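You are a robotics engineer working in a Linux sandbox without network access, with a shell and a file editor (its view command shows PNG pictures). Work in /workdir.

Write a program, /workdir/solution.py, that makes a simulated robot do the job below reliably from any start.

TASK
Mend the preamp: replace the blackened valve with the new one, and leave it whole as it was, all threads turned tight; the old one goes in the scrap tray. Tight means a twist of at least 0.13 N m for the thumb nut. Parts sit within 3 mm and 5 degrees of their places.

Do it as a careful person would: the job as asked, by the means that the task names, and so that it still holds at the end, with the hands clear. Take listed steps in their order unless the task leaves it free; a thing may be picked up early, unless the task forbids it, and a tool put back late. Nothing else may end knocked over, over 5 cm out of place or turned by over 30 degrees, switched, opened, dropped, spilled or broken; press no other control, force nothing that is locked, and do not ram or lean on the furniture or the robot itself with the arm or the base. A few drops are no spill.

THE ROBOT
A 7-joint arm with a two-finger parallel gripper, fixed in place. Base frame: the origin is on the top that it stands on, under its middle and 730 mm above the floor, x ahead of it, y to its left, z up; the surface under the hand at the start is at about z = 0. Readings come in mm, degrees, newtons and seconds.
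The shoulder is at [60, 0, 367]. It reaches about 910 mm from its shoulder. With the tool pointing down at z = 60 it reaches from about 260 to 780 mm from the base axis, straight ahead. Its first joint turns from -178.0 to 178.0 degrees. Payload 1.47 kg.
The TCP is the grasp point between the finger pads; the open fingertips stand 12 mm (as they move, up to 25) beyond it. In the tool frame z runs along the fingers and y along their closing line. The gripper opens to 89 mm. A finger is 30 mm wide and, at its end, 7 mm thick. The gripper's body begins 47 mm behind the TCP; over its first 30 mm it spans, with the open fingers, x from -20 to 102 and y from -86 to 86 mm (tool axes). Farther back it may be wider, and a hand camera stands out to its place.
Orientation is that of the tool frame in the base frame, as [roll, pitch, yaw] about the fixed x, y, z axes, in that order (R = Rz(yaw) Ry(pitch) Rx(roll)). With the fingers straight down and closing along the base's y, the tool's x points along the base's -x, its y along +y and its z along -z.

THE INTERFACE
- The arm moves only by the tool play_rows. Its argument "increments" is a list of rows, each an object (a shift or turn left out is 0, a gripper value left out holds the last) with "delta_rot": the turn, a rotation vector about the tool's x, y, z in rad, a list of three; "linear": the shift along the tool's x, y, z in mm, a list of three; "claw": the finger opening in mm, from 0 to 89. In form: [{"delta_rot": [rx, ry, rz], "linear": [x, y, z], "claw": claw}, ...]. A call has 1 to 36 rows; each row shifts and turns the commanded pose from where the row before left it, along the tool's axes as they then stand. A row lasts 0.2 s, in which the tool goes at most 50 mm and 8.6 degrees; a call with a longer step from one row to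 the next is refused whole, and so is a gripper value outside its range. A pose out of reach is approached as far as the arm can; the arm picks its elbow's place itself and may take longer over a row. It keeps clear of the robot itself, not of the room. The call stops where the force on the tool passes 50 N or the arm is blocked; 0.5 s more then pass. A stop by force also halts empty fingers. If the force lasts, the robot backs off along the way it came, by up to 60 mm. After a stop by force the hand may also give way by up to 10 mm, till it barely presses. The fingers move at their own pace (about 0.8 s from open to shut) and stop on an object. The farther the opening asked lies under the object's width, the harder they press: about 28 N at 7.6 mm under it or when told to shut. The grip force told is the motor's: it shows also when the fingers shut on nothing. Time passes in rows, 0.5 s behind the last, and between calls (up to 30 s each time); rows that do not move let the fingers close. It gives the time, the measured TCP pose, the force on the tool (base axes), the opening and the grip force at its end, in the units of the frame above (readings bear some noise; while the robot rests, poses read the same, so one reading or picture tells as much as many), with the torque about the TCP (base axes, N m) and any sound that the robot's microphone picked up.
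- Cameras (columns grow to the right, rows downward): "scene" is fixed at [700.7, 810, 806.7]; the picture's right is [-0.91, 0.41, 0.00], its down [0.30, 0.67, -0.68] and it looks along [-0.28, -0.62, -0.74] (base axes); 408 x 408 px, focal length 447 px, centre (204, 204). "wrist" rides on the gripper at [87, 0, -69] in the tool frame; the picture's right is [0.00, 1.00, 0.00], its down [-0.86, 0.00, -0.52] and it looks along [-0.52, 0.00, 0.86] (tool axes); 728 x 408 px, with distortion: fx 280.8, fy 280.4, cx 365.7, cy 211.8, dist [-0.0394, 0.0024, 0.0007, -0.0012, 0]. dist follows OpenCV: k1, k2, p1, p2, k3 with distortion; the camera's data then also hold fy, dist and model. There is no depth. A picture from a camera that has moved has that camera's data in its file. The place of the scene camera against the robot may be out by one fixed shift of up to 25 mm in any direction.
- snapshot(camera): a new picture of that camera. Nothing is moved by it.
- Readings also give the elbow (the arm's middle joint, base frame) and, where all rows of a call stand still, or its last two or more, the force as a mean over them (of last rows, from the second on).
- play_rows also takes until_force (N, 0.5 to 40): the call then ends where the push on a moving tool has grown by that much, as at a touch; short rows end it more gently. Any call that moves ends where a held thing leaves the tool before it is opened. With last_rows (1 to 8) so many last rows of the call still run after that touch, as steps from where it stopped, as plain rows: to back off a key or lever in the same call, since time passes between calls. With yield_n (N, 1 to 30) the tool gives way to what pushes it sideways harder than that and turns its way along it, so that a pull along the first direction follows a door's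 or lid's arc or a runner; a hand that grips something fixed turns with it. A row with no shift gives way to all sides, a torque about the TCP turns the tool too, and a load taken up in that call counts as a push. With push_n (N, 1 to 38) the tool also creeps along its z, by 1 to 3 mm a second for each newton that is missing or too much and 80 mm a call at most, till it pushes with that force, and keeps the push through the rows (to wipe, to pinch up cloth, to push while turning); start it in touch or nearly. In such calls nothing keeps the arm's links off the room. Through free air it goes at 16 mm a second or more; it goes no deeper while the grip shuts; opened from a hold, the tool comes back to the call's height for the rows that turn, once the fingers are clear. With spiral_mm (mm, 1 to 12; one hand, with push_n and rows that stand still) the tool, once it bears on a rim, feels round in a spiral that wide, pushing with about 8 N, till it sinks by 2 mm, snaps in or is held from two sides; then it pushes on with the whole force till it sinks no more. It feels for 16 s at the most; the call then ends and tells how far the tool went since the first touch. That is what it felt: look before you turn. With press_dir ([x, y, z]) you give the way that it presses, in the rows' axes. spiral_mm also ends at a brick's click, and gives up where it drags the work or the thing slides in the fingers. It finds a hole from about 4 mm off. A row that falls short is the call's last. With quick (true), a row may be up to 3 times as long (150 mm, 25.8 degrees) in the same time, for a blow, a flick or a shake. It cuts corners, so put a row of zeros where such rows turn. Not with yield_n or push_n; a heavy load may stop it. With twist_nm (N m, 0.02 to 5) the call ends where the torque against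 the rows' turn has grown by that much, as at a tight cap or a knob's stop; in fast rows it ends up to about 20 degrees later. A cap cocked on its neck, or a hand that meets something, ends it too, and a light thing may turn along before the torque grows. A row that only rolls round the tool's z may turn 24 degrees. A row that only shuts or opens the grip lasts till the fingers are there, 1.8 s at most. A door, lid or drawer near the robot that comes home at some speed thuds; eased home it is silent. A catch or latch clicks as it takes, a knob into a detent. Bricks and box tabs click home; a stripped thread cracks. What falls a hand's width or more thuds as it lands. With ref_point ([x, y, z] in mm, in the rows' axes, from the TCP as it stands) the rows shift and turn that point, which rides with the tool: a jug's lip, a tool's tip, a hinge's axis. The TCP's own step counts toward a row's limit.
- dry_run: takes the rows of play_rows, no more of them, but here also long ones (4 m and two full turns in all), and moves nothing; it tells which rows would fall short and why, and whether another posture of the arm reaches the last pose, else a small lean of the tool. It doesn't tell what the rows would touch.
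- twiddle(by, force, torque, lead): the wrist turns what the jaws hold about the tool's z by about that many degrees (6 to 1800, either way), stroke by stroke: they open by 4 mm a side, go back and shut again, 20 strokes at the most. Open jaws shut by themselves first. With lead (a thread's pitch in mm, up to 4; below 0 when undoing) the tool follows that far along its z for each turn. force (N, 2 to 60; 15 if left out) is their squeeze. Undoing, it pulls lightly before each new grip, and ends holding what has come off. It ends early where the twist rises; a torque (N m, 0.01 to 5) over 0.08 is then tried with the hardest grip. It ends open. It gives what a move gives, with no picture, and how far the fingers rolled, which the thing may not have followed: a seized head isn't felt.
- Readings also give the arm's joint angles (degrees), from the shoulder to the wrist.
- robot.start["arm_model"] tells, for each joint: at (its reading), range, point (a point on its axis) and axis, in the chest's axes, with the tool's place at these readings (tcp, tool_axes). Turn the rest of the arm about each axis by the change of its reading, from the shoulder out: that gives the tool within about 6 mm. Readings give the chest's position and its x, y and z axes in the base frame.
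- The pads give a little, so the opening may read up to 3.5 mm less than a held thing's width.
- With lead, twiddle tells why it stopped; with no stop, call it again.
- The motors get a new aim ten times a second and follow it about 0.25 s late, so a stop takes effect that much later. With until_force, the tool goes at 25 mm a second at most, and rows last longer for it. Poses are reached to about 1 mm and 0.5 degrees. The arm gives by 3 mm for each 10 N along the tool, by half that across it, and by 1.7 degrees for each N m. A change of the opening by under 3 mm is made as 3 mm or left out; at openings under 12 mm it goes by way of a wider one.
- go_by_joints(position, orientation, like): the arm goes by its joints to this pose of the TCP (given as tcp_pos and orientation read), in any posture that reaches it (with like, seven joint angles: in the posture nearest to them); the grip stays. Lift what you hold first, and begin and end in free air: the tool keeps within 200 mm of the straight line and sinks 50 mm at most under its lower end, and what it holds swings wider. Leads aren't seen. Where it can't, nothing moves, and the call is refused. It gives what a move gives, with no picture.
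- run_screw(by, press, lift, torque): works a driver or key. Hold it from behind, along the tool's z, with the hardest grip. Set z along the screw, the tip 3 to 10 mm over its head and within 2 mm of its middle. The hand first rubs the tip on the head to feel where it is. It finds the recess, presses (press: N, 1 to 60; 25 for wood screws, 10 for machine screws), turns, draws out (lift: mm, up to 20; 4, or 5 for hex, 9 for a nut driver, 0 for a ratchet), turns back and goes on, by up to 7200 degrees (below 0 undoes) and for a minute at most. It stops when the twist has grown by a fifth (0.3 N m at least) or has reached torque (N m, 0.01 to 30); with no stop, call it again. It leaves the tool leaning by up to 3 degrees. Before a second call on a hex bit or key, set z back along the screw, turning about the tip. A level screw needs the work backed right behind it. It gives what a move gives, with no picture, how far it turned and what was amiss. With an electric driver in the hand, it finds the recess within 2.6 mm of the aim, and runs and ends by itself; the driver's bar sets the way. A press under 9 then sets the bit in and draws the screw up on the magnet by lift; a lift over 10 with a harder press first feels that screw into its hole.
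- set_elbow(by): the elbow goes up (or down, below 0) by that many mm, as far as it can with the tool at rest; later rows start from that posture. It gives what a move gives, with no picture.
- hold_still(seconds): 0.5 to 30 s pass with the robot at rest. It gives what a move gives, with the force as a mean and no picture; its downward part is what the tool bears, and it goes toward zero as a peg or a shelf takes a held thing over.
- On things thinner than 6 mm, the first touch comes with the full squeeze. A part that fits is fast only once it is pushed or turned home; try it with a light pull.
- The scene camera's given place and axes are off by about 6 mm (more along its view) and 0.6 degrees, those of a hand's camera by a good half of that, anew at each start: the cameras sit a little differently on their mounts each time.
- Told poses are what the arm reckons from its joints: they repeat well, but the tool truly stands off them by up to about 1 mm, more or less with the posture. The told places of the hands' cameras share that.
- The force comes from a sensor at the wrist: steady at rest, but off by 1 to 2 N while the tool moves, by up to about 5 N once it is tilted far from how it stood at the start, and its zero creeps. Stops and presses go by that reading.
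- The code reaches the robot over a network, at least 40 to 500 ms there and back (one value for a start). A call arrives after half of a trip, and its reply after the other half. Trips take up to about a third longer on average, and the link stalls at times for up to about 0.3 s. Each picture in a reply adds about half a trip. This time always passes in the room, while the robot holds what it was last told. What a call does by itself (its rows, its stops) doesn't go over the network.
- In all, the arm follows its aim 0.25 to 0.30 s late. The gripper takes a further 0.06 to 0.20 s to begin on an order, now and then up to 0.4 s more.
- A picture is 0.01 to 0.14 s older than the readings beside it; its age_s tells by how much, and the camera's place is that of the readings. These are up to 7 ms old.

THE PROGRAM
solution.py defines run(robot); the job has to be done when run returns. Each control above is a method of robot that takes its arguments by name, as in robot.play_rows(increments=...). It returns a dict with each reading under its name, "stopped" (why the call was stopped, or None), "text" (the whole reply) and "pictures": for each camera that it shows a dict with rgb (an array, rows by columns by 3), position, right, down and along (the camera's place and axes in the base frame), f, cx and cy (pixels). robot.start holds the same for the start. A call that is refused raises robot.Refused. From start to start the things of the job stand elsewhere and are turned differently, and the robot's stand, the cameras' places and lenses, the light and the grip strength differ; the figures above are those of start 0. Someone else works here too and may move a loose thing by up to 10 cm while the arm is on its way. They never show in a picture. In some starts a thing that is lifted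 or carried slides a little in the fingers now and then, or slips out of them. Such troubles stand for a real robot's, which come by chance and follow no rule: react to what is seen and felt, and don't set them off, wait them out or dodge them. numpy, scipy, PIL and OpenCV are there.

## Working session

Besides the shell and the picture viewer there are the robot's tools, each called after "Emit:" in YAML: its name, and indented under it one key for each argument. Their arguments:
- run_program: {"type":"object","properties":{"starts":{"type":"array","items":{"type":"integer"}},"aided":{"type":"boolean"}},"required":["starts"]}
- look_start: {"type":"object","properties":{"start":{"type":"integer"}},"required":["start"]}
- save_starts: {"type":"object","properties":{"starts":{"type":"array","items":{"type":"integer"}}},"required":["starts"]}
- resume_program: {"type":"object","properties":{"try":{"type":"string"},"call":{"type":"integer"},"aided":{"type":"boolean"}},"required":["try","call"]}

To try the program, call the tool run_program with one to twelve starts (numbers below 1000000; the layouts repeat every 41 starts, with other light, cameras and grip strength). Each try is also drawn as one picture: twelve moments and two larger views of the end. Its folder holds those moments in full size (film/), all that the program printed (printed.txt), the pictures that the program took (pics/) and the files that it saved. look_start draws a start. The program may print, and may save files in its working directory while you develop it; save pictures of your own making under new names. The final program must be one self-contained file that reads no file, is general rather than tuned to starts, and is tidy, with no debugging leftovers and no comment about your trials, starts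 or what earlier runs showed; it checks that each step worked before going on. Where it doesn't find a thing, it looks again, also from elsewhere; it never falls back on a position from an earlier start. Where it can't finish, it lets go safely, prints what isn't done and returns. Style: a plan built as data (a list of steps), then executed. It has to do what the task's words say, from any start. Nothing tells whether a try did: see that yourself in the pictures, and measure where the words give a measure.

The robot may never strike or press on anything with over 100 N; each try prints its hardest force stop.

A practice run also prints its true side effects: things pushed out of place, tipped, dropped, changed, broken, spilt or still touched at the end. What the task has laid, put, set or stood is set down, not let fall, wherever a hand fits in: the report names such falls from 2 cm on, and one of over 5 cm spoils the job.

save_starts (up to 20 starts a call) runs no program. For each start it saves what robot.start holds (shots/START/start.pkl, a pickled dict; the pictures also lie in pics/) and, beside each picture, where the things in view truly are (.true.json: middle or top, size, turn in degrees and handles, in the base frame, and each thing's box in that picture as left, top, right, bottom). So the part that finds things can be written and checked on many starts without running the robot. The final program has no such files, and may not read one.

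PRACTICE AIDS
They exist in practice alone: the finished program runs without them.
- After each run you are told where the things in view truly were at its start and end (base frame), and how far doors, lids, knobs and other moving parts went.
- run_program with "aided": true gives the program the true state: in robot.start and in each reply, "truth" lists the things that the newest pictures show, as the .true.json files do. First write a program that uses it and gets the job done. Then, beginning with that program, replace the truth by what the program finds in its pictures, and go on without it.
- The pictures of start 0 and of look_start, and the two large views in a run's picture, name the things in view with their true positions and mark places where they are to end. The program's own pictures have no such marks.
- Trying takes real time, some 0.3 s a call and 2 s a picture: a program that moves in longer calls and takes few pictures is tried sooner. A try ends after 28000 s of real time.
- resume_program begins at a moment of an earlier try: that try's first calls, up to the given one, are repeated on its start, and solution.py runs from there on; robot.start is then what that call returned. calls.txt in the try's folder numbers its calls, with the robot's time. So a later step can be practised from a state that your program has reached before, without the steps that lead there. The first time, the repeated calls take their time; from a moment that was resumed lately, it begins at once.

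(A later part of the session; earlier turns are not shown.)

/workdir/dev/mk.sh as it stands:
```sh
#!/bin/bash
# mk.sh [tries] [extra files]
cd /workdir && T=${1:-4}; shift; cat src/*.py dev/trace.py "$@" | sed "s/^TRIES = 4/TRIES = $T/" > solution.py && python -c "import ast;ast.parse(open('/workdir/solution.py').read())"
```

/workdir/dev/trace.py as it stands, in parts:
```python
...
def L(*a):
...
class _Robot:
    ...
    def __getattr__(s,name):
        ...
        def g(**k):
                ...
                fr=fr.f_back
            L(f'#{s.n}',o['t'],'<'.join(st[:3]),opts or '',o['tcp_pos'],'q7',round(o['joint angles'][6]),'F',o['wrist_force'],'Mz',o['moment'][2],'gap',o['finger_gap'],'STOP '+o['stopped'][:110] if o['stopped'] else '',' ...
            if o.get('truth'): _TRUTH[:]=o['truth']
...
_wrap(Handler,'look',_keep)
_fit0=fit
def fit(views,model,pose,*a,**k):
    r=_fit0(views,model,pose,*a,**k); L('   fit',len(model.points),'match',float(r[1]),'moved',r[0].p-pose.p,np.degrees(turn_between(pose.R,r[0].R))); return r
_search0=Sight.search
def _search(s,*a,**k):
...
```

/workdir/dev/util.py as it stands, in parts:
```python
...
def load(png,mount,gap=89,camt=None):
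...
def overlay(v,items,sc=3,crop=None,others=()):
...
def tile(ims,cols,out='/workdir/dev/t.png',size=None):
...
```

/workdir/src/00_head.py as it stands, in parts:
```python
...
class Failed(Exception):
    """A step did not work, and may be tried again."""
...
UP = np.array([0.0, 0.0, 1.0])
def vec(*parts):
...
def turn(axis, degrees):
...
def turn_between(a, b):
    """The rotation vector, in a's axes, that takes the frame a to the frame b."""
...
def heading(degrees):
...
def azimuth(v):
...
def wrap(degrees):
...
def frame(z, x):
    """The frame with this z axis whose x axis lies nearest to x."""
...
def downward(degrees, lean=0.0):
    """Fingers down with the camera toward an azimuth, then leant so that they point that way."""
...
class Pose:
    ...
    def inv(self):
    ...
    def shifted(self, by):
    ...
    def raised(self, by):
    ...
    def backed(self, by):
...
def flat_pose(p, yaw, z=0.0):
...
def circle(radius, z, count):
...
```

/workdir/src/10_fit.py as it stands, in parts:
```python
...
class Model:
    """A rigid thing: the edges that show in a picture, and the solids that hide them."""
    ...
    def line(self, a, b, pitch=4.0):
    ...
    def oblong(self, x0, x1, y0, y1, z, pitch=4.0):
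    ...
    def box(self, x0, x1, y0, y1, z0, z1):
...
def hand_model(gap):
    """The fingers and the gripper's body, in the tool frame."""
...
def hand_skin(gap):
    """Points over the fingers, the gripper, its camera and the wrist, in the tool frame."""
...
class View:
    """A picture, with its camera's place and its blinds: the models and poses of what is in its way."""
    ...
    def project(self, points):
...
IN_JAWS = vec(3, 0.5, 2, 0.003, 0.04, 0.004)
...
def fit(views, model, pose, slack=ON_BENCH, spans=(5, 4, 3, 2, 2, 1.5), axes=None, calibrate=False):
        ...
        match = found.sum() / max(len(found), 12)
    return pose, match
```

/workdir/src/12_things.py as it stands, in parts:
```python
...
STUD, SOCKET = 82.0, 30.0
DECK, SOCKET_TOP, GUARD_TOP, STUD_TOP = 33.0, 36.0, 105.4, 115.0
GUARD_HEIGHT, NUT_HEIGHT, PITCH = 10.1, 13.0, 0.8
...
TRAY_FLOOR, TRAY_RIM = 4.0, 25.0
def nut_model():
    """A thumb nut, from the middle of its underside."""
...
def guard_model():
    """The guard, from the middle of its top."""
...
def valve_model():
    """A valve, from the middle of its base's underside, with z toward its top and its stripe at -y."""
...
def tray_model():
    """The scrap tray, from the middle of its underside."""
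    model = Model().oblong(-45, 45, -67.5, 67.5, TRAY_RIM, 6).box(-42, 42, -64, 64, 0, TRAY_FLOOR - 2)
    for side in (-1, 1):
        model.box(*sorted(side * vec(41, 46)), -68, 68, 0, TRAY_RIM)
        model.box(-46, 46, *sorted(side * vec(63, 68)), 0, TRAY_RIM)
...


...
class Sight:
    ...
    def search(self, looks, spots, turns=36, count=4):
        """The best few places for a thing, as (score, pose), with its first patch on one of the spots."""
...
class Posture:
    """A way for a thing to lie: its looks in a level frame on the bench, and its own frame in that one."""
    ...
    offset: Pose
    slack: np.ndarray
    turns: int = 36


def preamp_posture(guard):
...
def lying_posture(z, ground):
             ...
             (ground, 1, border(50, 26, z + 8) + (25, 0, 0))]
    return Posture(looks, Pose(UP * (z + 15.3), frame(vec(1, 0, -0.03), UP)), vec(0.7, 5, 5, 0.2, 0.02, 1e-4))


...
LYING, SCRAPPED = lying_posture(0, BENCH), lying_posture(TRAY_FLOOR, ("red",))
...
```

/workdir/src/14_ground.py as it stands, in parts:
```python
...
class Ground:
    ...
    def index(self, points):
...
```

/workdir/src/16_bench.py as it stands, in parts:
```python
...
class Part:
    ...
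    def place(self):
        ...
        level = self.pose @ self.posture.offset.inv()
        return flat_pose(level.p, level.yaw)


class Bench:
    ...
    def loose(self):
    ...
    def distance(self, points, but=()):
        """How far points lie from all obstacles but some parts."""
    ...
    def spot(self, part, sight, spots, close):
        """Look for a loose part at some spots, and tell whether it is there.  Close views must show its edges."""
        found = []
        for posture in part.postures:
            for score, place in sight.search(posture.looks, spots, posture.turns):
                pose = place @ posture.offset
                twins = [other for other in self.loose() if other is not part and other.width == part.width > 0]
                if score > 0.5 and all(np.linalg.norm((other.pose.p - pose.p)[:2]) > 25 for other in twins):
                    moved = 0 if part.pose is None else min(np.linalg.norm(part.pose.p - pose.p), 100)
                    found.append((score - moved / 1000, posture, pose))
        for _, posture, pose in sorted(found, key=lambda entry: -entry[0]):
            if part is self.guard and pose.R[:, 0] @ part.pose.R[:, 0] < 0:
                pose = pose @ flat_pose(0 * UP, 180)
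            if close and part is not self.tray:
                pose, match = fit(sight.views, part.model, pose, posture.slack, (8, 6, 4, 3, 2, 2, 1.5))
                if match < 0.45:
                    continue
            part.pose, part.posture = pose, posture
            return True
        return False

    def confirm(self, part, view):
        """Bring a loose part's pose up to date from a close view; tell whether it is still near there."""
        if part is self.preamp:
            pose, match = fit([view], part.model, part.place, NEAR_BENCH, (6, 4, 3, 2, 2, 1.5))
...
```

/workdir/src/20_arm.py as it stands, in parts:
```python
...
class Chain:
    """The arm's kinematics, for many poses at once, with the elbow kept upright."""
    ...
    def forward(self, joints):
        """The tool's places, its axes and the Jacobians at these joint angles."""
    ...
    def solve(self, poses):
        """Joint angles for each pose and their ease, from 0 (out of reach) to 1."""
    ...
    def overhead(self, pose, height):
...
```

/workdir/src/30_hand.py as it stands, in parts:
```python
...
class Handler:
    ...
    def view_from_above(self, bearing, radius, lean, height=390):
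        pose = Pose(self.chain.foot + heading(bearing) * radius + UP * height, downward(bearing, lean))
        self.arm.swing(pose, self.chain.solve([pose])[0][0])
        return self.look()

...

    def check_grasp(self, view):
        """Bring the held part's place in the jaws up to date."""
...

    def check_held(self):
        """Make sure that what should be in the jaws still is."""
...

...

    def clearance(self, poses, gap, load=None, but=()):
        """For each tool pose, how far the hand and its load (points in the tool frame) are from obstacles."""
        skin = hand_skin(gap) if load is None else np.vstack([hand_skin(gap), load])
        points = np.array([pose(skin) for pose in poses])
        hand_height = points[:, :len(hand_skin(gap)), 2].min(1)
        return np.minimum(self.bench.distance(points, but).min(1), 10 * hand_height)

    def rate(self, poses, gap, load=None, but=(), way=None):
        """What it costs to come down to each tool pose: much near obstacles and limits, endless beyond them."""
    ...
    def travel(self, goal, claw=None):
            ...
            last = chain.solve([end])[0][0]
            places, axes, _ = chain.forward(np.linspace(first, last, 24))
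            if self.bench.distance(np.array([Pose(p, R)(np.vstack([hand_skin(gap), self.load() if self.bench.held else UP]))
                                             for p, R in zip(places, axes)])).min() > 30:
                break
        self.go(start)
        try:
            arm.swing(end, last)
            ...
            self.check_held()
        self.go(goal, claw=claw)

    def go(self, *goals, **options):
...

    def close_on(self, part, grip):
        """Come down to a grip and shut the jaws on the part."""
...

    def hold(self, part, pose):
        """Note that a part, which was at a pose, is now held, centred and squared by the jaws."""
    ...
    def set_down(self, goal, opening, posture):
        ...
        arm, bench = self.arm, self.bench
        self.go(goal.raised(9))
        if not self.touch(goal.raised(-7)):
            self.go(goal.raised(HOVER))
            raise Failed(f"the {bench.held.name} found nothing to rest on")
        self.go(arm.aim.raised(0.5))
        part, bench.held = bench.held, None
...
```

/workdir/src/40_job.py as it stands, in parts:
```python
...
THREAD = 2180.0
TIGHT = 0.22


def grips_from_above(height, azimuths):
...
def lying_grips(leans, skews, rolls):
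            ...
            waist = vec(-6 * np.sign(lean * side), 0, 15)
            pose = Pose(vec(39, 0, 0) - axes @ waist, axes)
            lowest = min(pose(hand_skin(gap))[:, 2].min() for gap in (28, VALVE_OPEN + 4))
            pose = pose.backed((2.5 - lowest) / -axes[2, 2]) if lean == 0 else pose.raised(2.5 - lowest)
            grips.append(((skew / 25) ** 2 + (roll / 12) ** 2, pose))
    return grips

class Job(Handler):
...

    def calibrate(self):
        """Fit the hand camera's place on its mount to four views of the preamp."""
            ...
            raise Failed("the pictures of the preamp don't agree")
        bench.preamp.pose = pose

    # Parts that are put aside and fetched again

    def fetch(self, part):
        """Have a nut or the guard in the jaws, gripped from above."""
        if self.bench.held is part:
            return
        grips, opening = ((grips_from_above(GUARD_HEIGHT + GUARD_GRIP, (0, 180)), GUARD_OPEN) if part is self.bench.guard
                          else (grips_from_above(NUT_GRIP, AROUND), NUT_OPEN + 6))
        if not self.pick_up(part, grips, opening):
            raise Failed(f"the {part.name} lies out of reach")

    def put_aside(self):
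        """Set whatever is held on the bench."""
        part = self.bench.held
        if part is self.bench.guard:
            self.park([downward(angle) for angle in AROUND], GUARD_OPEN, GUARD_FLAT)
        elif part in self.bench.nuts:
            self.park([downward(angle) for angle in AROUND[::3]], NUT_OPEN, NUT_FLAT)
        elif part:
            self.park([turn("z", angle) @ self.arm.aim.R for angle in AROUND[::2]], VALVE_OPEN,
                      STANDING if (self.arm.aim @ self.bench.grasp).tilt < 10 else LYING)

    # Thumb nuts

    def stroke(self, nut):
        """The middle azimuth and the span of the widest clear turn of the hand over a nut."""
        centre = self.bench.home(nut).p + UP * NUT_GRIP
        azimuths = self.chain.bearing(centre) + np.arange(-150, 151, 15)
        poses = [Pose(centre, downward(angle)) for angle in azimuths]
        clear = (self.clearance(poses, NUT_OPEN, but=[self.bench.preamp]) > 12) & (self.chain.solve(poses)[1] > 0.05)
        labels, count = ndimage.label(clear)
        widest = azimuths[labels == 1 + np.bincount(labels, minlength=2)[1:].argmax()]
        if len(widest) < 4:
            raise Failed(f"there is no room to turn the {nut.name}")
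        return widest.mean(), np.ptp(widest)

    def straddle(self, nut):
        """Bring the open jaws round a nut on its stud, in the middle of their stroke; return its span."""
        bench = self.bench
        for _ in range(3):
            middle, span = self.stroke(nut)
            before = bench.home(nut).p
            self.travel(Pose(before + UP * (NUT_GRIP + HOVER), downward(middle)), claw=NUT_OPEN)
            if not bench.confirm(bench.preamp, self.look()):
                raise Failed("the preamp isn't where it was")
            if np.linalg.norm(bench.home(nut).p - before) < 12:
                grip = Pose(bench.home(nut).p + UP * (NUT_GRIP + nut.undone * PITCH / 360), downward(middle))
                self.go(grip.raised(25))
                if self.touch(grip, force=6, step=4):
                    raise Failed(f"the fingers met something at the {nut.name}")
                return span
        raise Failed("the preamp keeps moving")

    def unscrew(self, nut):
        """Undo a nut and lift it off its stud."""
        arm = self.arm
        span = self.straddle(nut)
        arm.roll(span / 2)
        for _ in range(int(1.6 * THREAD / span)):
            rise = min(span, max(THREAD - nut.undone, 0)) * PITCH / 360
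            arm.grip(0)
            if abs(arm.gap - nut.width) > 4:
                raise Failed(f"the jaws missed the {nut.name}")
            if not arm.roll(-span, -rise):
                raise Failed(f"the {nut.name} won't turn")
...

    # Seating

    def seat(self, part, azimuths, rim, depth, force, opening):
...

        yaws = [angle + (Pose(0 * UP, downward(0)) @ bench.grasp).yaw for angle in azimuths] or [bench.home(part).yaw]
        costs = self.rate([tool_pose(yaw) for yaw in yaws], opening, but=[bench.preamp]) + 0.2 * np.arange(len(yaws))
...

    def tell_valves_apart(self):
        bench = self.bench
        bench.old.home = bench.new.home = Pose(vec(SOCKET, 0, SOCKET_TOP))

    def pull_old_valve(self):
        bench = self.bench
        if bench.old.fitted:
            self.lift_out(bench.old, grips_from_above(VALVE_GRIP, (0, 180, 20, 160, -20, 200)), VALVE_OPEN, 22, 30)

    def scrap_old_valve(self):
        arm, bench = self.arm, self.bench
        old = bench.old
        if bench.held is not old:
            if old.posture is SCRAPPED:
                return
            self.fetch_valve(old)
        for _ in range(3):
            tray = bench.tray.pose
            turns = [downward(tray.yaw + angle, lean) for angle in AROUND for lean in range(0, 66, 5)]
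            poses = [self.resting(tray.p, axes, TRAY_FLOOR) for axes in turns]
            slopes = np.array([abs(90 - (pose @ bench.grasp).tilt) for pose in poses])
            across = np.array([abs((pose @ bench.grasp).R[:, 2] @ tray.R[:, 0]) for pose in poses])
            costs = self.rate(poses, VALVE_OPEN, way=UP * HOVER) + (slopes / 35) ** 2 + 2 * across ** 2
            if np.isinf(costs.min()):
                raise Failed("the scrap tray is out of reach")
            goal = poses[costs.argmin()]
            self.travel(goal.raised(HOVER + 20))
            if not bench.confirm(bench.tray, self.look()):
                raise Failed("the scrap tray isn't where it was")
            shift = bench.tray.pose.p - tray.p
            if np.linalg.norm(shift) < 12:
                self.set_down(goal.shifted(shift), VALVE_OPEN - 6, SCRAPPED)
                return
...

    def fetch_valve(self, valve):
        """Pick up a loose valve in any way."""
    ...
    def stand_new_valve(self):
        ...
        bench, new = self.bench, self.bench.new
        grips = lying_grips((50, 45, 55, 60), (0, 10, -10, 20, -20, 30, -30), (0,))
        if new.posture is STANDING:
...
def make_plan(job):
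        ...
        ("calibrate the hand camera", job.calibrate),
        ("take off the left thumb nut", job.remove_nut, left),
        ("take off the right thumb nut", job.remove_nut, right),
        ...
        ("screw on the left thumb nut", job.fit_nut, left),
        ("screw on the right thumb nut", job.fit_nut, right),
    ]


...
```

View /workdir/dev/t.png

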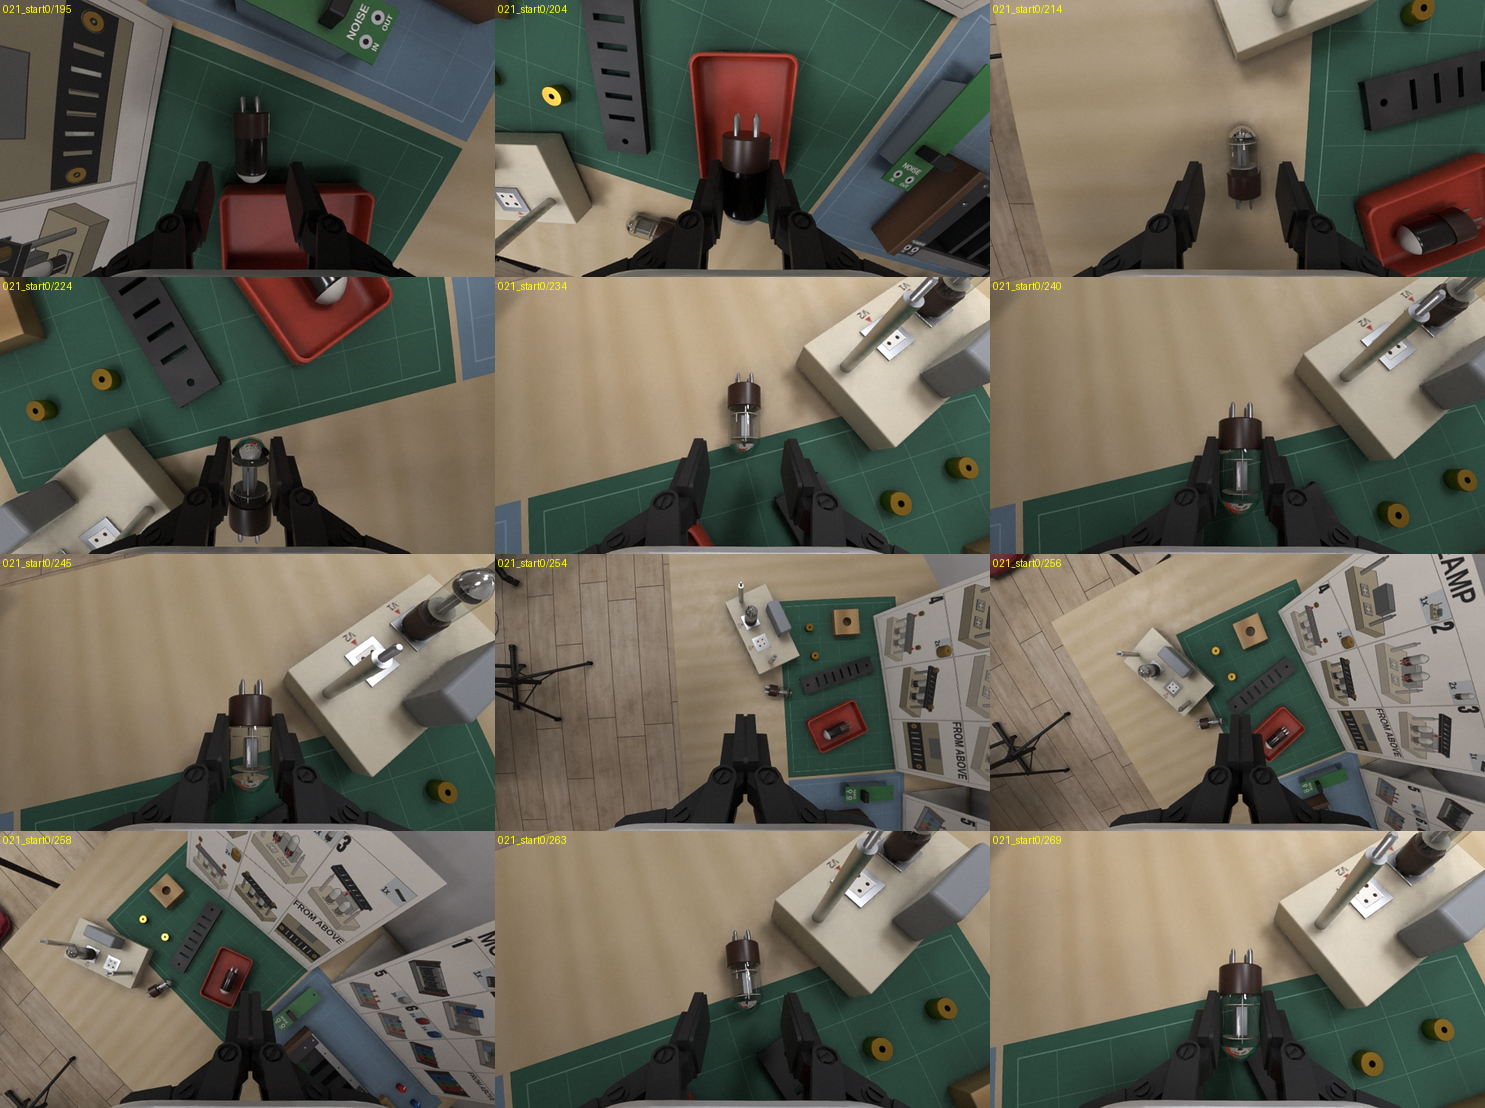

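```bash
cd /workdir && cat >> dev/util.py <<'E'
def runviews(folder):
    R=pickle.load(open(folder+'/views.pkl','rb')); files=sorted(glob.glob(folder+'/pics/*wrist.png')); files=files[len(files)-len(R):]; out={}
    models={'guard':guard_model(),'nut':nut_model(),'valve':valve_model()}
    for r,f in zip(R,files):
        pic=json.load(open(f.replace('.png','.json'))); pic['rgb']=np.array(Image.open(f).convert('RGB'))
        v=View(pic,r['mount']); v.told=Pose(*r['told']); v.tool=Pose(*r['tool']); v.blinds=[(hand_model(r['gap']),v.tool)]; v.r=r; v.file=f
        v.parts={k:(p[1] and Pose(*p[1])) for k,p in r['parts'].items()}; v.held=None
        if r['held']:
            v.held=models[r['held'].split()[-1]]; v.grasp=Pose(*r['grasp']); v.blinds.append((v.held,v.tool@v.grasp))
        out[r['n']]=v
    return out
E
cat > dev/v4.py <<'E'
from util import *
V=runviews('/workdir/runs/021_start0'); print(list(V)); ims=[]
M=valve_model()
for n,g in((160,((488.83,-51.94,14.4),75.6)),(178,((387.95,220.4,14.9),47.6)),(196,((435.5,250.5,15),-58)),(223,((452.9,258.9,14.8),-47.3))):
    v=V[n]; P=Pose(vec(*g[0]),frame(heading(g[1])-.03*UP,UP)); P,m=fit([v],M,P,LYING.slack); print(n,m,P.p,P.tilt)
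    u=v.project(P((0,0,25))).astype(int); ims.append(overlay(v,[(M,P)],4,(u[0]-45,u[1]-65,u[0]+45,u[1]+65)))
for n in (169,187,202,list(V)[-1]):
    v=V[n]; P=v.tool@v.grasp; P,m=fit([v],v.held,P,IN_JAWS,axes=v.tool.R); print(n,m)
    u=v.project(P((0,0,25))).astype(int); ims.append(overlay(v,[(v.held,P)],3,(u[0]-60,u[1]-85,u[0]+60,u[1]+88)))
tile(ims,4)
E
cd dev && python v4.py
```

```text
[3, 5, 7, 11, 14, 17, 20, 24, 61, 63, 65, 69, 103, 112, 121, 130, 139, 144, 152, 154, 156, 160, 169, 178, 187, 196, 202, 207, 215, 217, 219, 223, 229]
160 0.7619047619047619 [488.7  -52.02  14.01] 91.30682877337841
178 0.8529411764705882 [387.75 220.33  14.59] 92.07841745165848
196 0.9558823529411765 [434.29 250.12  14.57] 91.43238312167676
223 0.47058823529411764 [452.08 258.87  14.63] 92.00388448684853
169 0.76
187 1.0
202 0.3181818181818182
229 0.9333333333333333
```

View /workdir/dev/t.png

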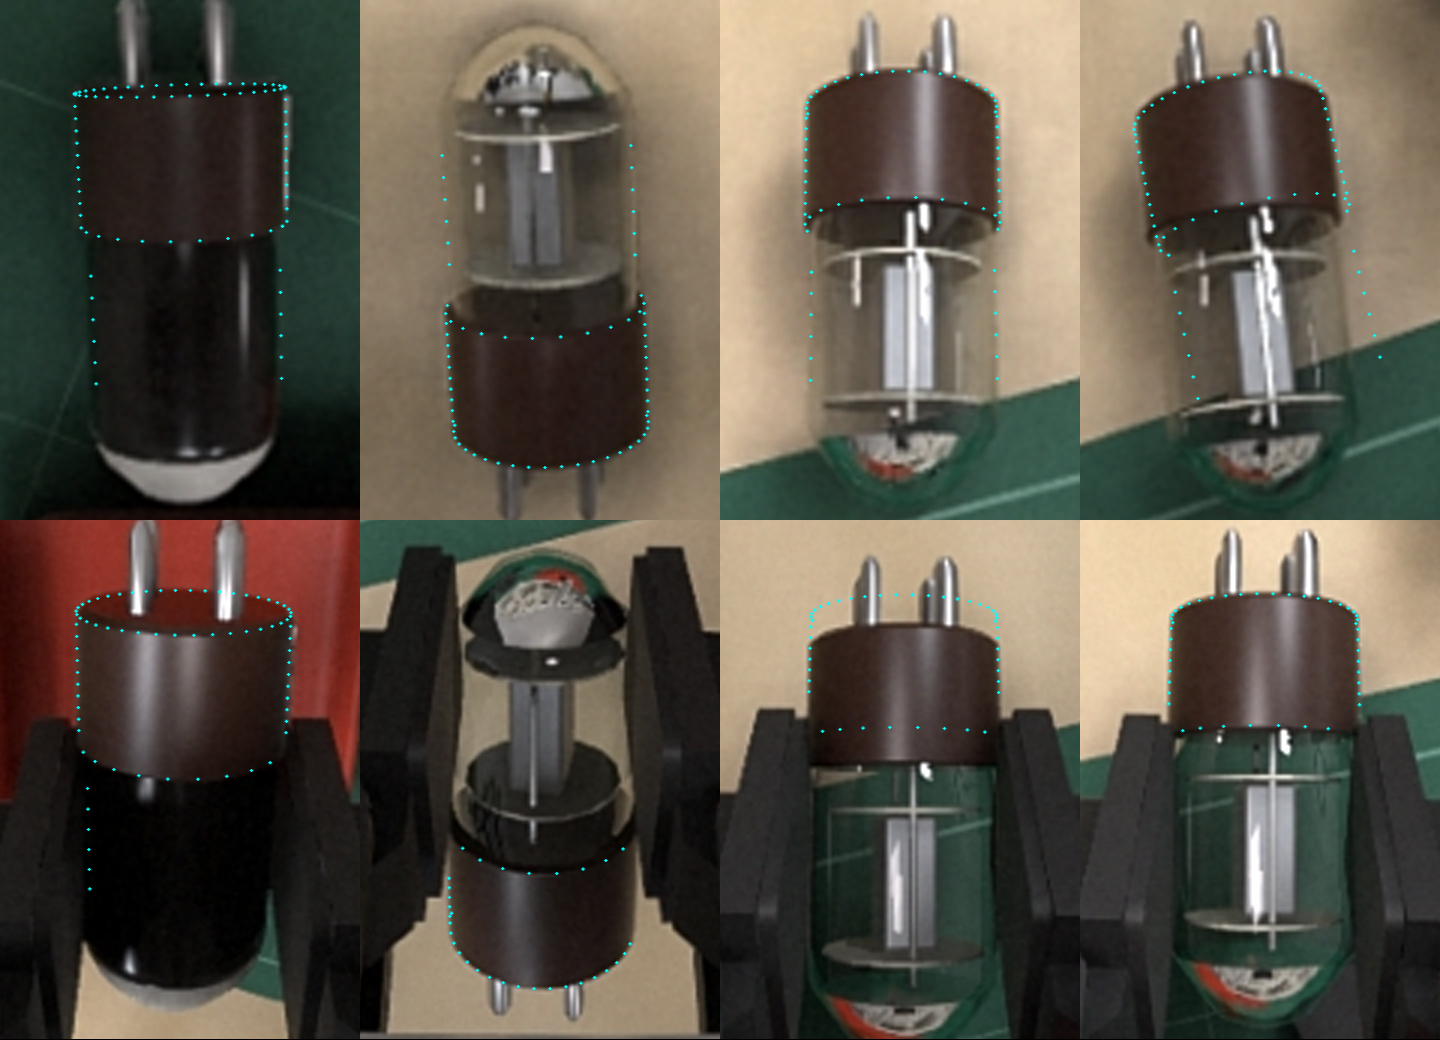

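```bash
cd /workdir && python - <<'E'
def sub(p,*pairs):
    s=open(p).read()
    for a,b in zip(pairs[::2],pairs[1::2]):
        assert s.count(a)==1,(p,a,s.count(a))
        s=s.replace(a,b)
    open(p,'w').write(s)
open('dev/sub.py','w').write('''def sub(p,*pairs):
    p='/workdir/'+p; s=open(p).read()
    for a,b in zip(pairs[::2],pairs[1::2]):
        assert s.count(a)==1,(p,a,s.count(a))
        s=s.replace(a,b)
    open(p,'w').write(s)
def between(p,a,b,new):
    p='/workdir/'+p; s=open(p).read(); i=s.index(a); j=s.index(b,i+1) if b else len(s)
    open(p,'w').write(s[:i]+new+s[j:])
''')
E
cat > /tmp/e.py <<'E'
import sys; sys.path.insert(0,'/workdir/dev')
from sub import *
sub('src/10_fit.py','''    return pose, match
''','''    return pose, match


def best_fit(views, model, guesses, slack, axes=None):
    """The fit that matches best from some guesses, of which the likeliest come first."""
    best = guesses[0], 0.0
    for guess in guesses:
        best = max(best, fit(views, model, guess, slack, axes=axes), key=lambda entry: entry[1])
        if best[1] > 0.85:
            break
    return best
''')
sub('src/12_things.py','''    slack: np.ndarray
    turns: int = 36
''','''    slack: np.ndarray
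    turns: int = 36
    floor: float = 0.0
''','''    return Posture(looks, Pose(UP * (z + 15.3), frame(vec(1, 0, -0.03), UP)), vec(0.7, 5, 5, 0.2, 0.02, 1e-4))
''','''    offset = Pose(UP * (z + 15), frame(vec(1, 0, -0.03), UP))
    return Posture(looks, offset, vec(0.5, 5, 5, 0.2, 0.01, 1e-4), floor=z)
''','''    model = Model().oblong(-45, 45, -67.5, 67.5, TRAY_RIM, 6).box(-42, 42, -64, 64, 0, TRAY_FLOOR - 2)
    for side in (-1, 1):
''','''    model = Model().box(-42, 42, -64, 64, 0, TRAY_FLOOR - 2)
    for side in (-1, 1):
        model.line((45 * side, -56, TRAY_RIM), (45 * side, 56, TRAY_RIM))
        model.line((-34, 67.5 * side, TRAY_RIM), (34, 67.5 * side, TRAY_RIM))
''')
sub('src/16_bench.py','''        return flat_pose(level.p, level.yaw)
''','''        return flat_pose(level.p, level.yaw, self.posture.floor)
''')
between('src/16_bench.py','        found = []','    def confirm','''        found = []
        twins = [other.pose.p for other in self.loose() if other is not part and other.width == part.width > 0]
        for posture in part.postures:
            for score, place in sight.search(posture.looks, spots, posture.turns):
                if score > 0.5 and all(np.linalg.norm((twin - place.p)[:2]) > 25 for twin in twins):
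                    moved = 0 if part.pose is None else min(np.linalg.norm((part.pose.p - place.p)[:2]), 100)
                    found.append((score - moved / 1000, posture, place))
        for _, posture, place in sorted(found, key=lambda entry: -entry[0]):
            if part in (self.guard, self.tray) and part.pose and place.R[:, 0] @ part.pose.R[:, 0] < 0:
                place = place @ flat_pose(0 * UP, 180)
            pose = place @ posture.offset
            if close:
                guesses = [place @ flat_pose((x, y), yaw) @ posture.offset
                           for y, x, yaw in product((0, 3, -3), (0, 4, -4), (0, 6, -6) if posture.turns > 1 else (0,))]
                pose, match = best_fit(sight.views, part.model, guesses, posture.slack)
                if match < 0.55:
                    continue
            part.pose, part.posture = pose, posture
            return True
        return False

''')
between('src/30_hand.py','    def check_grasp','    def check_held','''    def inspect(self, part):
        """Look down on a loose part, past whatever is held, and bring its pose up to date."""
        azimuths = azimuth(self.arm.aim.R[:, 0]) + np.array([0, 30, -30, 60, -60, 90, -90, 135, -135, 180])
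        over = vec(*part.pose.p[:2], CRUISE)
        poses = [self.chain.overhead(Pose(over - 60 * heading(angle), downward(angle)), CRUISE) for angle in azimuths]
        costs = self.rate(poses, self.arm.gap, self.load(), way=0 * UP) + 0.1 * np.arange(len(poses))
        self.travel(poses[costs.argmin()])
        if not self.bench.confirm(part, self.look()):
            raise Failed(f"the {part.name} isn't where it was")

    def check_grasp(self, view):
        """Bring the held part's place in the jaws up to date; it may have slid or swung."""
        bench = self.bench
        slips = sorted(product((0, 4, -4, 8, -8), (0, 4, -4, 8, -8), (0, 7, -7)), key=np.linalg.norm)
        guesses = [view.tool @ Pose(vec(x, 0, z + 15), turn("y", swing)) @ bench.grasp.raised(-15) for x, z, swing in slips]
        pose, match = best_fit([view], bench.held.model, guesses, IN_JAWS, view.tool.R)
        if match < 0.5:
            raise Failed(f"the {bench.held.name} doesn't sit well in the jaws")
        bench.grasp = view.tool.inv() @ pose

''')
between('src/30_hand.py','    def clearance','    def rate','''    def clearance(self, poses, gap, load=None, but=()):
        """For each tool pose, how far the hand and its load (points in the tool frame) are from obstacles."""
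        hand = hand_skin(gap)
        skin = hand if load is None else np.vstack([hand, load])
        points = np.array([pose(skin) for pose in poses])
        return np.minimum(self.bench.distance(points, but).min(1), 10 * points[:, :len(hand), 2].min(1))

''')
between('src/30_hand.py','            places, axes, _ = chain.forward','        try:\n            arm.swing','''            places, axes, _ = chain.forward(np.linspace(first, last, 24))
            if self.clearance(list(map(Pose, places, axes)), gap, self.load()).min() > 30:
                break
        if start.p[2] > arm.aim.p[2]:
            self.go(start)
''')
sub('src/30_hand.py','''        self.go(goal, claw=claw)
''','''        if claw or np.linalg.norm(goal.p - end.p) > 0:
            self.go(goal, claw=claw)
''','''        self.go(goal.raised(9))
        if not self.touch(goal.raised(-7)):
            self.go(goal.raised(HOVER))
            raise Failed(f"the {bench.held.name} found nothing to rest on")
''','''        if self.touch(goal.raised(9), force=5, step=5) or not self.touch(goal.raised(-9)):
            self.go(goal.raised(HOVER))
            raise Failed(f"the {bench.held.name} doesn't come to rest where it should")
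''')
sub('src/40_job.py','pose = Pose(vec(39, 0, 0) - axes @ waist, axes)','pose = Pose(vec(42, 0, 0) - axes @ waist, axes)',
'''            pose = pose.backed((2.5 - lowest) / -axes[2, 2]) if lean == 0 else pose.raised(2.5 - lowest)
            grips.append(((skew / 25) ** 2 + (roll / 12) ** 2, pose))
''','''            grips.append(((skew / 25) ** 2 + (roll / 12) ** 2, pose.raised(2.5 - lowest)))
''','lying_grips((50, 45, 55, 60),','lying_grips((55, 60, 51),',
'''        bench.preamp.pose = pose

''','''        bench.preamp.pose = pose

    # Bringing the preamp within reach

    def slide_preamp(self, shift):
        """Slide the preamp over the bench, holding it by its guard."""
        bench = self.bench
        grips = grips_from_above(GUARD_GRIP, (0, 180))
        ends = self.rate([(bench.home(bench.guard) @ grip).shifted(shift) for _, grip in grips], GUARD_OPEN, but=[bench.preamp])
        grip = self.approach(bench.guard, grips, GUARD_OPEN, ends)
        if grip is None:
            raise Failed("the guard is out of reach")
        self.close_on(bench.guard, grip)
        before = self.arm.pose.p
        arrived = not self.touch(grip.shifted(shift), force=15, step=3)
        self.arm.grip(GUARD_OPEN)
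        slid = (self.arm.pose.p - before) * (1, 1, 0)
        bench.preamp.pose, self.drawn = bench.preamp.pose.shifted(slid), self.drawn + slid
        self.go(self.arm.aim.raised(HOVER))
        if not bench.confirm(bench.preamp, self.look()) or not arrived:
            raise Failed("the preamp doesn't slide as it should")

    def draw_near(self):
        """Slide the preamp toward the robot if the hand can't stand upright over both nuts."""
        bench = self.bench
        studs = np.array([bench.home(nut).p for nut in bench.nuts])
        if self.chain.radius(studs).max() < UPRIGHT_REACH:
            return
        shifts = np.vstack([circle(length, 0, 24) for length in range(10, 130, 8)])
        beyond = np.maximum(self.chain.radius(studs + shifts[:, None]).max(1) - (UPRIGHT_REACH - 12), 0)
        chassis = bench.preamp.pose(Model().box(-98, 98, -37, 73, 10, 10).skin(12))
        room = np.min([bench.distance(chassis + part * shifts[:, None], but=[bench.preamp]).min(1) for part in (0.5, 1)], 0)
        costs = beyond / 4 + np.linalg.norm(shifts, axis=1) / 30 + 8 * np.maximum(1 - room / 25, 0) ** 2
        self.slide_preamp(shifts[costs.argmin()])

    def slide_back(self):
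        if np.linalg.norm(self.drawn) > 5:
            self.slide_preamp(-self.drawn)

''','''    def calibrate(self):''','''    drawn = 0 * UP

    def calibrate(self):''','TIGHT = 0.22\n','TIGHT = 0.22\nUPRIGHT_REACH = 705.0\n',
'''        ("take off the left''','''        ("bring the preamp within reach", job.draw_near),
        ("take off the left''','''job.fit_nut, right),
''','''job.fit_nut, right),
        ("slide the preamp back", job.slide_back),
''')
between('src/40_job.py','    def stroke','    # Seating','''    def stroke(self, nut):
        """The two ends of the widest clear turn of the hand over a nut, as azimuths from its bearing."""
        centre = self.bench.home(nut).p + UP * NUT_GRIP
        offsets = np.arange(-150, 151, 15)
        poses = [Pose(centre, downward(self.chain.bearing(centre) + offset)) for offset in offsets]
        clear = (self.clearance(poses, NUT_OPEN, but=[self.bench.preamp]) > 12) & (self.chain.solve(poses)[1] > 0.05)
        labels, _ = ndimage.label(clear)
        widest = offsets[labels == 1 + np.bincount(labels, minlength=2)[1:].argmax()]
        if len(widest) < 4:
            raise Failed(f"there is no room to turn the {nut.name}")
        return widest[0], widest[-1]

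    def roll_to(self, offset):
        """Roll the upright hand to an azimuth from its bearing."""
        aim = self.arm.aim
        self.arm.roll(wrap(azimuth(aim.R[:, 0]) - self.chain.bearing(aim.p)) - offset)

    def straddle(self, nut):
        """Bring the open jaws round a nut on its stud; return the ends of their stroke."""
        home = self.bench.home(nut)
        middle = self.chain.bearing(home.p) + np.mean(self.stroke(nut)) - home.yaw
        grip = self.approach(nut, grips_from_above(NUT_GRIP + nut.undone * PITCH / 360, [middle]), NUT_OPEN)
        if grip is None:
            raise Failed(f"the {nut.name} is out of reach")
        self.come_down(nut, grip)
        return self.stroke(nut)

    def unscrew(self, nut):
        """Undo a nut and lift it off its stud."""
        arm = self.arm
        first, last = self.straddle(nut)
        span = last - first
        for _ in range(int(1.6 * THREAD / span)):
            self.roll_to(first)
            self.shut_on(nut)
            rise = min(span, THREAD - nut.undone)
            if not arm.roll(-span, -rise * PITCH / 360):
                raise Failed(f"the {nut.name} won't turn")
            nut.undone += rise
            if nut.undone > THREAD - 50:
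                seat = arm.aim
                if not arm.touch(seat.raised(7), force=3.5, step=1):
                    self.hold(nut, arm.pose @ Pose(vec(0, 0, NUT_GRIP), turn("x", 180)))
                    self.go(seat.raised(30), step=10)
                    return
                arm.go(seat)
            arm.grip(NUT_OPEN)
        raise Failed(f"the {nut.name} doesn't come off")

    def remove_nut(self, nut):
        if nut.fitted:
            self.unscrew(nut)
        self.put_aside()

    def screw_down(self, nut):
        """Run a nut down its thread and turn it tight."""
        arm, bench = self.arm, self.bench
        first, last = self.straddle(nut)
        span, axis = last - first, arm.aim.p
        for _ in range(int(1.6 * THREAD / span)):
            self.roll_to(last)
            self.shut_on(nut)
            preload = 1.5 * (nut.undone > THREAD - 700)
            if preload:
                arm.go(arm.aim.raised(-preload))
            sink = min(span, nut.undone)
            snug = not arm.roll(span, sink * PITCH / 360, twist_nm=0.1)
            arm.grip(NUT_OPEN)
            if snug:
                break
            nut.undone -= sink
            if preload:
                arm.go(arm.aim.raised(preload))
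        else:
            raise Failed(f"the {nut.name} doesn't take its thread")
        self.roll_to((first + last) / 2)
        arm.go(Pose(vec(*axis[:2], bench.home(nut).p[2] + NUT_GRIP), downward(azimuth(arm.aim.R[:, 0]))))
        if not any(arm.twiddle(40, TIGHT) for _ in range(4)):
            raise Failed(f"the {nut.name} doesn't get tight")
        arm.grip(NUT_OPEN)
        arm.go(arm.aim.raised(HOVER))
        nut.undone = 0

    def fit_nut(self, nut):
        bench = self.bench
        if not nut.fitted:
            self.fetch(nut)
            first, last = self.stroke(nut)
            bearing = self.chain.bearing(bench.home(nut).p)
            across = sorted(wrap(bench.preamp.pose.yaw + vec(90, -90) - bearing), key=abs)
            self.seat(nut, bearing + np.clip(across, first, last), STUD_TOP - GUARD_TOP, 4.5, 3.0, NUT_OPEN)
            nut.undone = THREAD
            self.let_go(nut, NUT_OPEN)
        self.screw_down(nut)

''')
between('src/30_hand.py','    def close_on','    def hold','''    def come_down(self, part, grip):
        """Go from a hover to the grip on a part."""
        self.go(grip.backed(HOVER - 12))
        if self.touch(grip, force=6, step=4):
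            self.go(grip.backed(HOVER))
            raise Failed(f"the fingers met something at the {part.name}")

    def shut_on(self, part):
        self.arm.grip(0)
        if not -5 < self.arm.gap - part.width < 3.5:
            raise Failed(f"the jaws missed the {part.name}")

    def close_on(self, part, grip):
        self.come_down(part, grip)
        self.shut_on(part)

''')
between('src/40_job.py','    def tell_valves_apart','    def pull_old','''    def tell_valves_apart(self):
        bench = self.bench
        poses = [bench.preamp.place @ Pose(vec(0, 30 * side, 150), downward(90 * side)) for side in (-1, 1)]
        self.travel(poses[(self.rate(poses, VALVE_OPEN) + (0, 0.5)).argmin()], claw=70)
        view = self.look()
        if not bench.confirm(bench.preamp, view):
            raise Failed("the preamp isn't where it was")
        bench.old.home = bench.new.home = Pose(vec(SOCKET, 0, SOCKET_TOP))

''')
between('src/40_job.py','    def scrap_old_valve','    def fetch_valve','''    def scrap_old_valve(self):
        """Lay the old valve in the tray, as flat as the hand can, and see that it lies there."""
        bench, old = self.bench, self.bench.old
        if bench.held is not old:
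            if old.posture is SCRAPPED:
                return
            self.fetch_valve(old)
        self.inspect(bench.tray)
        tray = bench.tray.pose
        turns = [downward(tray.yaw + angle, lean) for angle in AROUND for lean in range(0, 66, 5)]
        poses = [self.resting(tray.p, axes, TRAY_FLOOR) for axes in turns]
        across, _, slope = np.array([(pose @ bench.grasp).R[:, 2] @ tray.R for pose in poses]).T
        costs = self.rate(poses, VALVE_OPEN, way=UP * HOVER) + 3 * slope ** 2 + 2 * across ** 2
        if np.isinf(costs.min()):
            raise Failed("the scrap tray is out of reach")
        goal = poses[costs.argmin()]
        self.travel(goal.raised(HOVER))
        self.set_down(goal, VALVE_OPEN - 6, SCRAPPED)
        self.inspect(old)
        if old.posture is not SCRAPPED:
            raise Failed("the blackened valve doesn't lie in the tray")

''')
sub('src/40_job.py',"for angle in azimuths] or [bench.home(part).yaw]","for angle in azimuths] or [bench.home(part).yaw]")
sub('dev/trace.py',"'q7',round(o['joint angles'][6]),","'az',round(wrap(o['orientation'][2]),1),'q7',round(o['joint angles'][6]),")
between('dev/trace.py','_fit0=fit','_search0','''_fit0=fit; _best0=best_fit; _quiet=[0]
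def _say(tag,model,pose,r): L('  ',tag,len(model.points),'match',float(r[1]),'moved',r[0].p-pose.p,np.degrees(turn_between(pose.R,r[0].R)))
def fit(views,model,pose,*a,**k):
    r=_fit0(views,model,pose,*a,**k)
    if _quiet[0]: _quiet[0]+=1
    else: _say('fit',model,pose,r)
    return r
def best_fit(views,model,gs,*a,**k):
    _quiet[0]=1; r=_best0(views,model,gs,*a,**k); _say(f'best({_quiet[0]-1})',model,gs[0],r); _quiet[0]=0; return r
''')
E
python /tmp/e.py && dev/mk.sh 3 && cd dev && python - <<'E'
from util import *
C=Chain(pickle.load(open('/workdir/shots/0/start.pkl','rb')))
for z in (133,178): print([ (r,round(float(C.solve([Pose(C.foot+vec(r,0,z),downward(0))])[1][0]),2)) for r in (250,280,310,650,680,690,700,705,710,715,720)])
E
```

```text
[(250, 0.31), (280, 0.54), (310, 0.78), (650, 1.0), (680, 1.0), (690, 1.0), (700, 0.88), (705, 0.79), (710, 0.69), (715, 0.57), (720, 0.4)]
[(250, 0.38), (280, 0.6), (310, 0.83), (650, 1.0), (680, 1.0), (690, 0.98), (700, 0.83), (705, 0.74), (710, 0.63), (715, 0.49), (720, 0.28)]
```

Emit:
run_program:
  starts: [0,5,7]
  aided: true

```text
start 0: the program ran to its end; ended at 82 s after 59 calls; force stops 0; side effects: none; picture: runs/022_start0/film.png
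truly, at the start (base frame, mm): valve preamp middle [554.0, 371.0, 58.0], turned -114.0 degrees; valve guard middle [538.0, 379.0, 100.0], turned -114.0 degrees; valve middle [550.0, 406.0, 61.0], turned -114.0 degrees; valve middle [405.0, 238.0, 15.0], turned 122.0 degrees; thumb nut middle [570.0, 454.0, 112.0], turned -114.0 degrees; thumb nut middle [505.0, 304.0, 112.0], turned -114.0 degrees; blackened valve middle [526.0, 351.0, 61.0], turned -114.0 degrees; scrap tray top [498.0, 67.0, 4.0], turned 67.0 degrees
truly, at the end (base frame, mm): valve preamp middle [554.0, 371.0, 58.0], turned -114.0 degrees; valve guard middle [538.0, 379.0, 100.0], turned -114.0 degrees; valve middle [550.0, 406.0, 61.0], turned -114.0 degrees; valve middle [405.0, 238.0, 15.0], turned 122.0 degrees; thumb nut middle [570.0, 454.0, 112.0], turned -114.0 degrees; thumb nut middle [505.0, 304.0, 112.0], turned -114.0 degrees; blackened valve middle [526.0, 351.0, 61.0], turned -114.0 degrees; valve block middle [716.0, 225.0, 10.0], turned -135.0 degrees; scrap tray middle [498.0, 67.0, 13.0], turned 67.0 degrees
Trying to calibrate the hand camera: the pictures of the preamp don't agree.
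Trying to calibrate the hand camera: the pictures of the preamp don't agree.
Trying to calibrate the hand camera: the pictures of the preamp don't agree.
Not done: calibrate the hand camera; bring the preamp within reach; take off the left thumb nut; take off the right thumb nut; take off the guard; tell which valve is blackened; pull the blackened valve; lay the blackened valve in the scrap tray; fit the new valve; put the guard back; screw on the left thumb nut; screw on the right thumb nut; slide the preamp back.

start 5: the program ran to its end; ended at 101 s after 67 calls; force stops 0; side effects: none; picture: runs/022_start5/film.png
truly, at the start (base frame, mm): valve preamp middle [612.0, 388.0, 58.0], turned -111.0 degrees; valve guard middle [595.0, 395.0, 100.0], turned -111.0 degrees; valve middle [605.0, 423.0, 61.0], turned -111.0 degrees; valve middle [750.0, 200.0, 15.0], turned -69.0 degrees; thumb nut middle [623.0, 471.0, 112.0], turned -111.0 degrees; thumb nut middle [566.0, 318.0, 112.0], turned -111.0 degrees; blackened valve middle [584.0, 367.0, 61.0], turned -111.0 degrees; scrap tray top [632.0, 142.0, 4.0], turned 33.0 degrees; scrap tray middle [632.0, 142.0, 13.0], turned 33.0 degrees; noise module middle [530.0, -3.0, 26.0], turned -138.0 degrees
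truly, at the end (base frame, mm): valve preamp middle [602.0, 382.0, 58.0], turned -110.0 degrees; valve guard middle [585.0, 388.0, 100.0], turned -110.0 degrees; valve middle [595.0, 417.0, 61.0], turned -110.0 degrees; valve middle [750.0, 200.0, 15.0], turned -69.0 degrees; thumb nut middle [613.0, 465.0, 112.0], turned -110.0 degrees; thumb nut middle [557.0, 312.0, 112.0], turned -110.0 degrees; blackened valve middle [575.0, 360.0, 61.0], turned -110.0 degrees; valve block middle [822.0, 331.0, 10.0], turned -135.0 degrees; scrap tray middle [632.0, 142.0, 13.0], turned 33.0 degrees; preamp leaflet middle [838.0, 72.0, 133.0], turned -133.0 degrees; noise module middle [530.0, -3.0, 26.0], turned -138.0 degrees
Trying to bring the preamp within reach: the preamp doesn't slide as it should.
Trying to bring the preamp within reach: the preamp doesn't slide as it should.
Trying to bring the preamp within reach: the preamp doesn't slide as it should.
Not done: bring the preamp within reach; take off the left thumb nut; take off the right thumb nut; take off the guard; tell which valve is blackened; pull the blackened valve; lay the blackened valve in the scrap tray; fit the new valve; put the guard back; screw on the left thumb nut; screw on the right thumb nut; slide the preamp back.

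start 7: the program ran to its end; ended at 408 s after 237 calls; force stops 0; side effects: preamp valve2 is still touched; picture: runs/022_start7/film.png
truly, at the start (base frame, mm): valve preamp middle [364.0, 92.0, 58.0], turned -115.0 degrees; valve guard middle [348.0, 99.0, 100.0], turned -115.0 degrees; valve middle [361.0, 127.0, 61.0], turned -115.0 degrees; valve middle [508.0, 270.0, 15.0], turned 103.0 degrees; thumb nut middle [383.0, 174.0, 112.0], turned -115.0 degrees; thumb nut middle [314.0, 25.0, 112.0], turned -115.0 degrees; blackened valve middle [335.0, 72.0, 61.0], turned -115.0 degrees; scrap tray top [495.0, -35.0, 4.0], turned -135.0 degrees; noise module middle [424.0, -109.0, 26.0], turned -138.0 degrees; scrap tray middle [495.0, -35.0, 13.0], turned -135.0 degrees; preamp leaflet middle [720.0, -82.0, 133.0], turned -135.0 degrees; modular synth case middle [245.0, -175.0, 22.0], turned -135.0 degrees; modular synth leaflet middle [406.0, -420.0, 133.0], turned -135.0 degrees
truly, at the end (base frame, mm): valve preamp middle [364.0, 92.0, 58.0], turned -115.0 degrees; valve guard middle [631.0, 122.0, 5.0], turned 90.0 degrees; valve middle [360.0, 127.0, 61.0], turned -115.0 degrees; valve middle [511.0, 182.0, 68.0], turned 38.0 degrees; thumb nut middle [512.0, 105.0, 7.0], turned -60.0 degrees; thumb nut middle [555.0, 60.0, 7.0], turned 101.0 degrees; blackened valve middle [510.0, -34.0, 18.0], turned 42.0 degrees; scrap tray top [497.0, -33.0, 4.0], turned -134.0 degrees; valve block middle [716.0, 225.0, 10.0], turned -135.0 degrees; scrap tray middle [497.0, -33.0, 13.0], turned -134.0 degrees; noise module middle [424.0, -109.0, 26.0], turned -138.0 degrees; preamp leaflet middle [720.0, -82.0, 133.0], turned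 -135.0 degrees
Trying to lay the blackened valve in the scrap tray: the blackened valve doesn't come to rest where it should.
Trying to fit the new valve: the new valve doesn't come to rest where it should.
Trying to fit the new valve: the new valve doesn't come to rest where it should.
Trying to fit the new valve: the new valve doesn't come to rest where it should.
Not done: fit the new valve; put the guard back; screw on the left thumb nut; screw on the right thumb nut; slide the preamp back.
```

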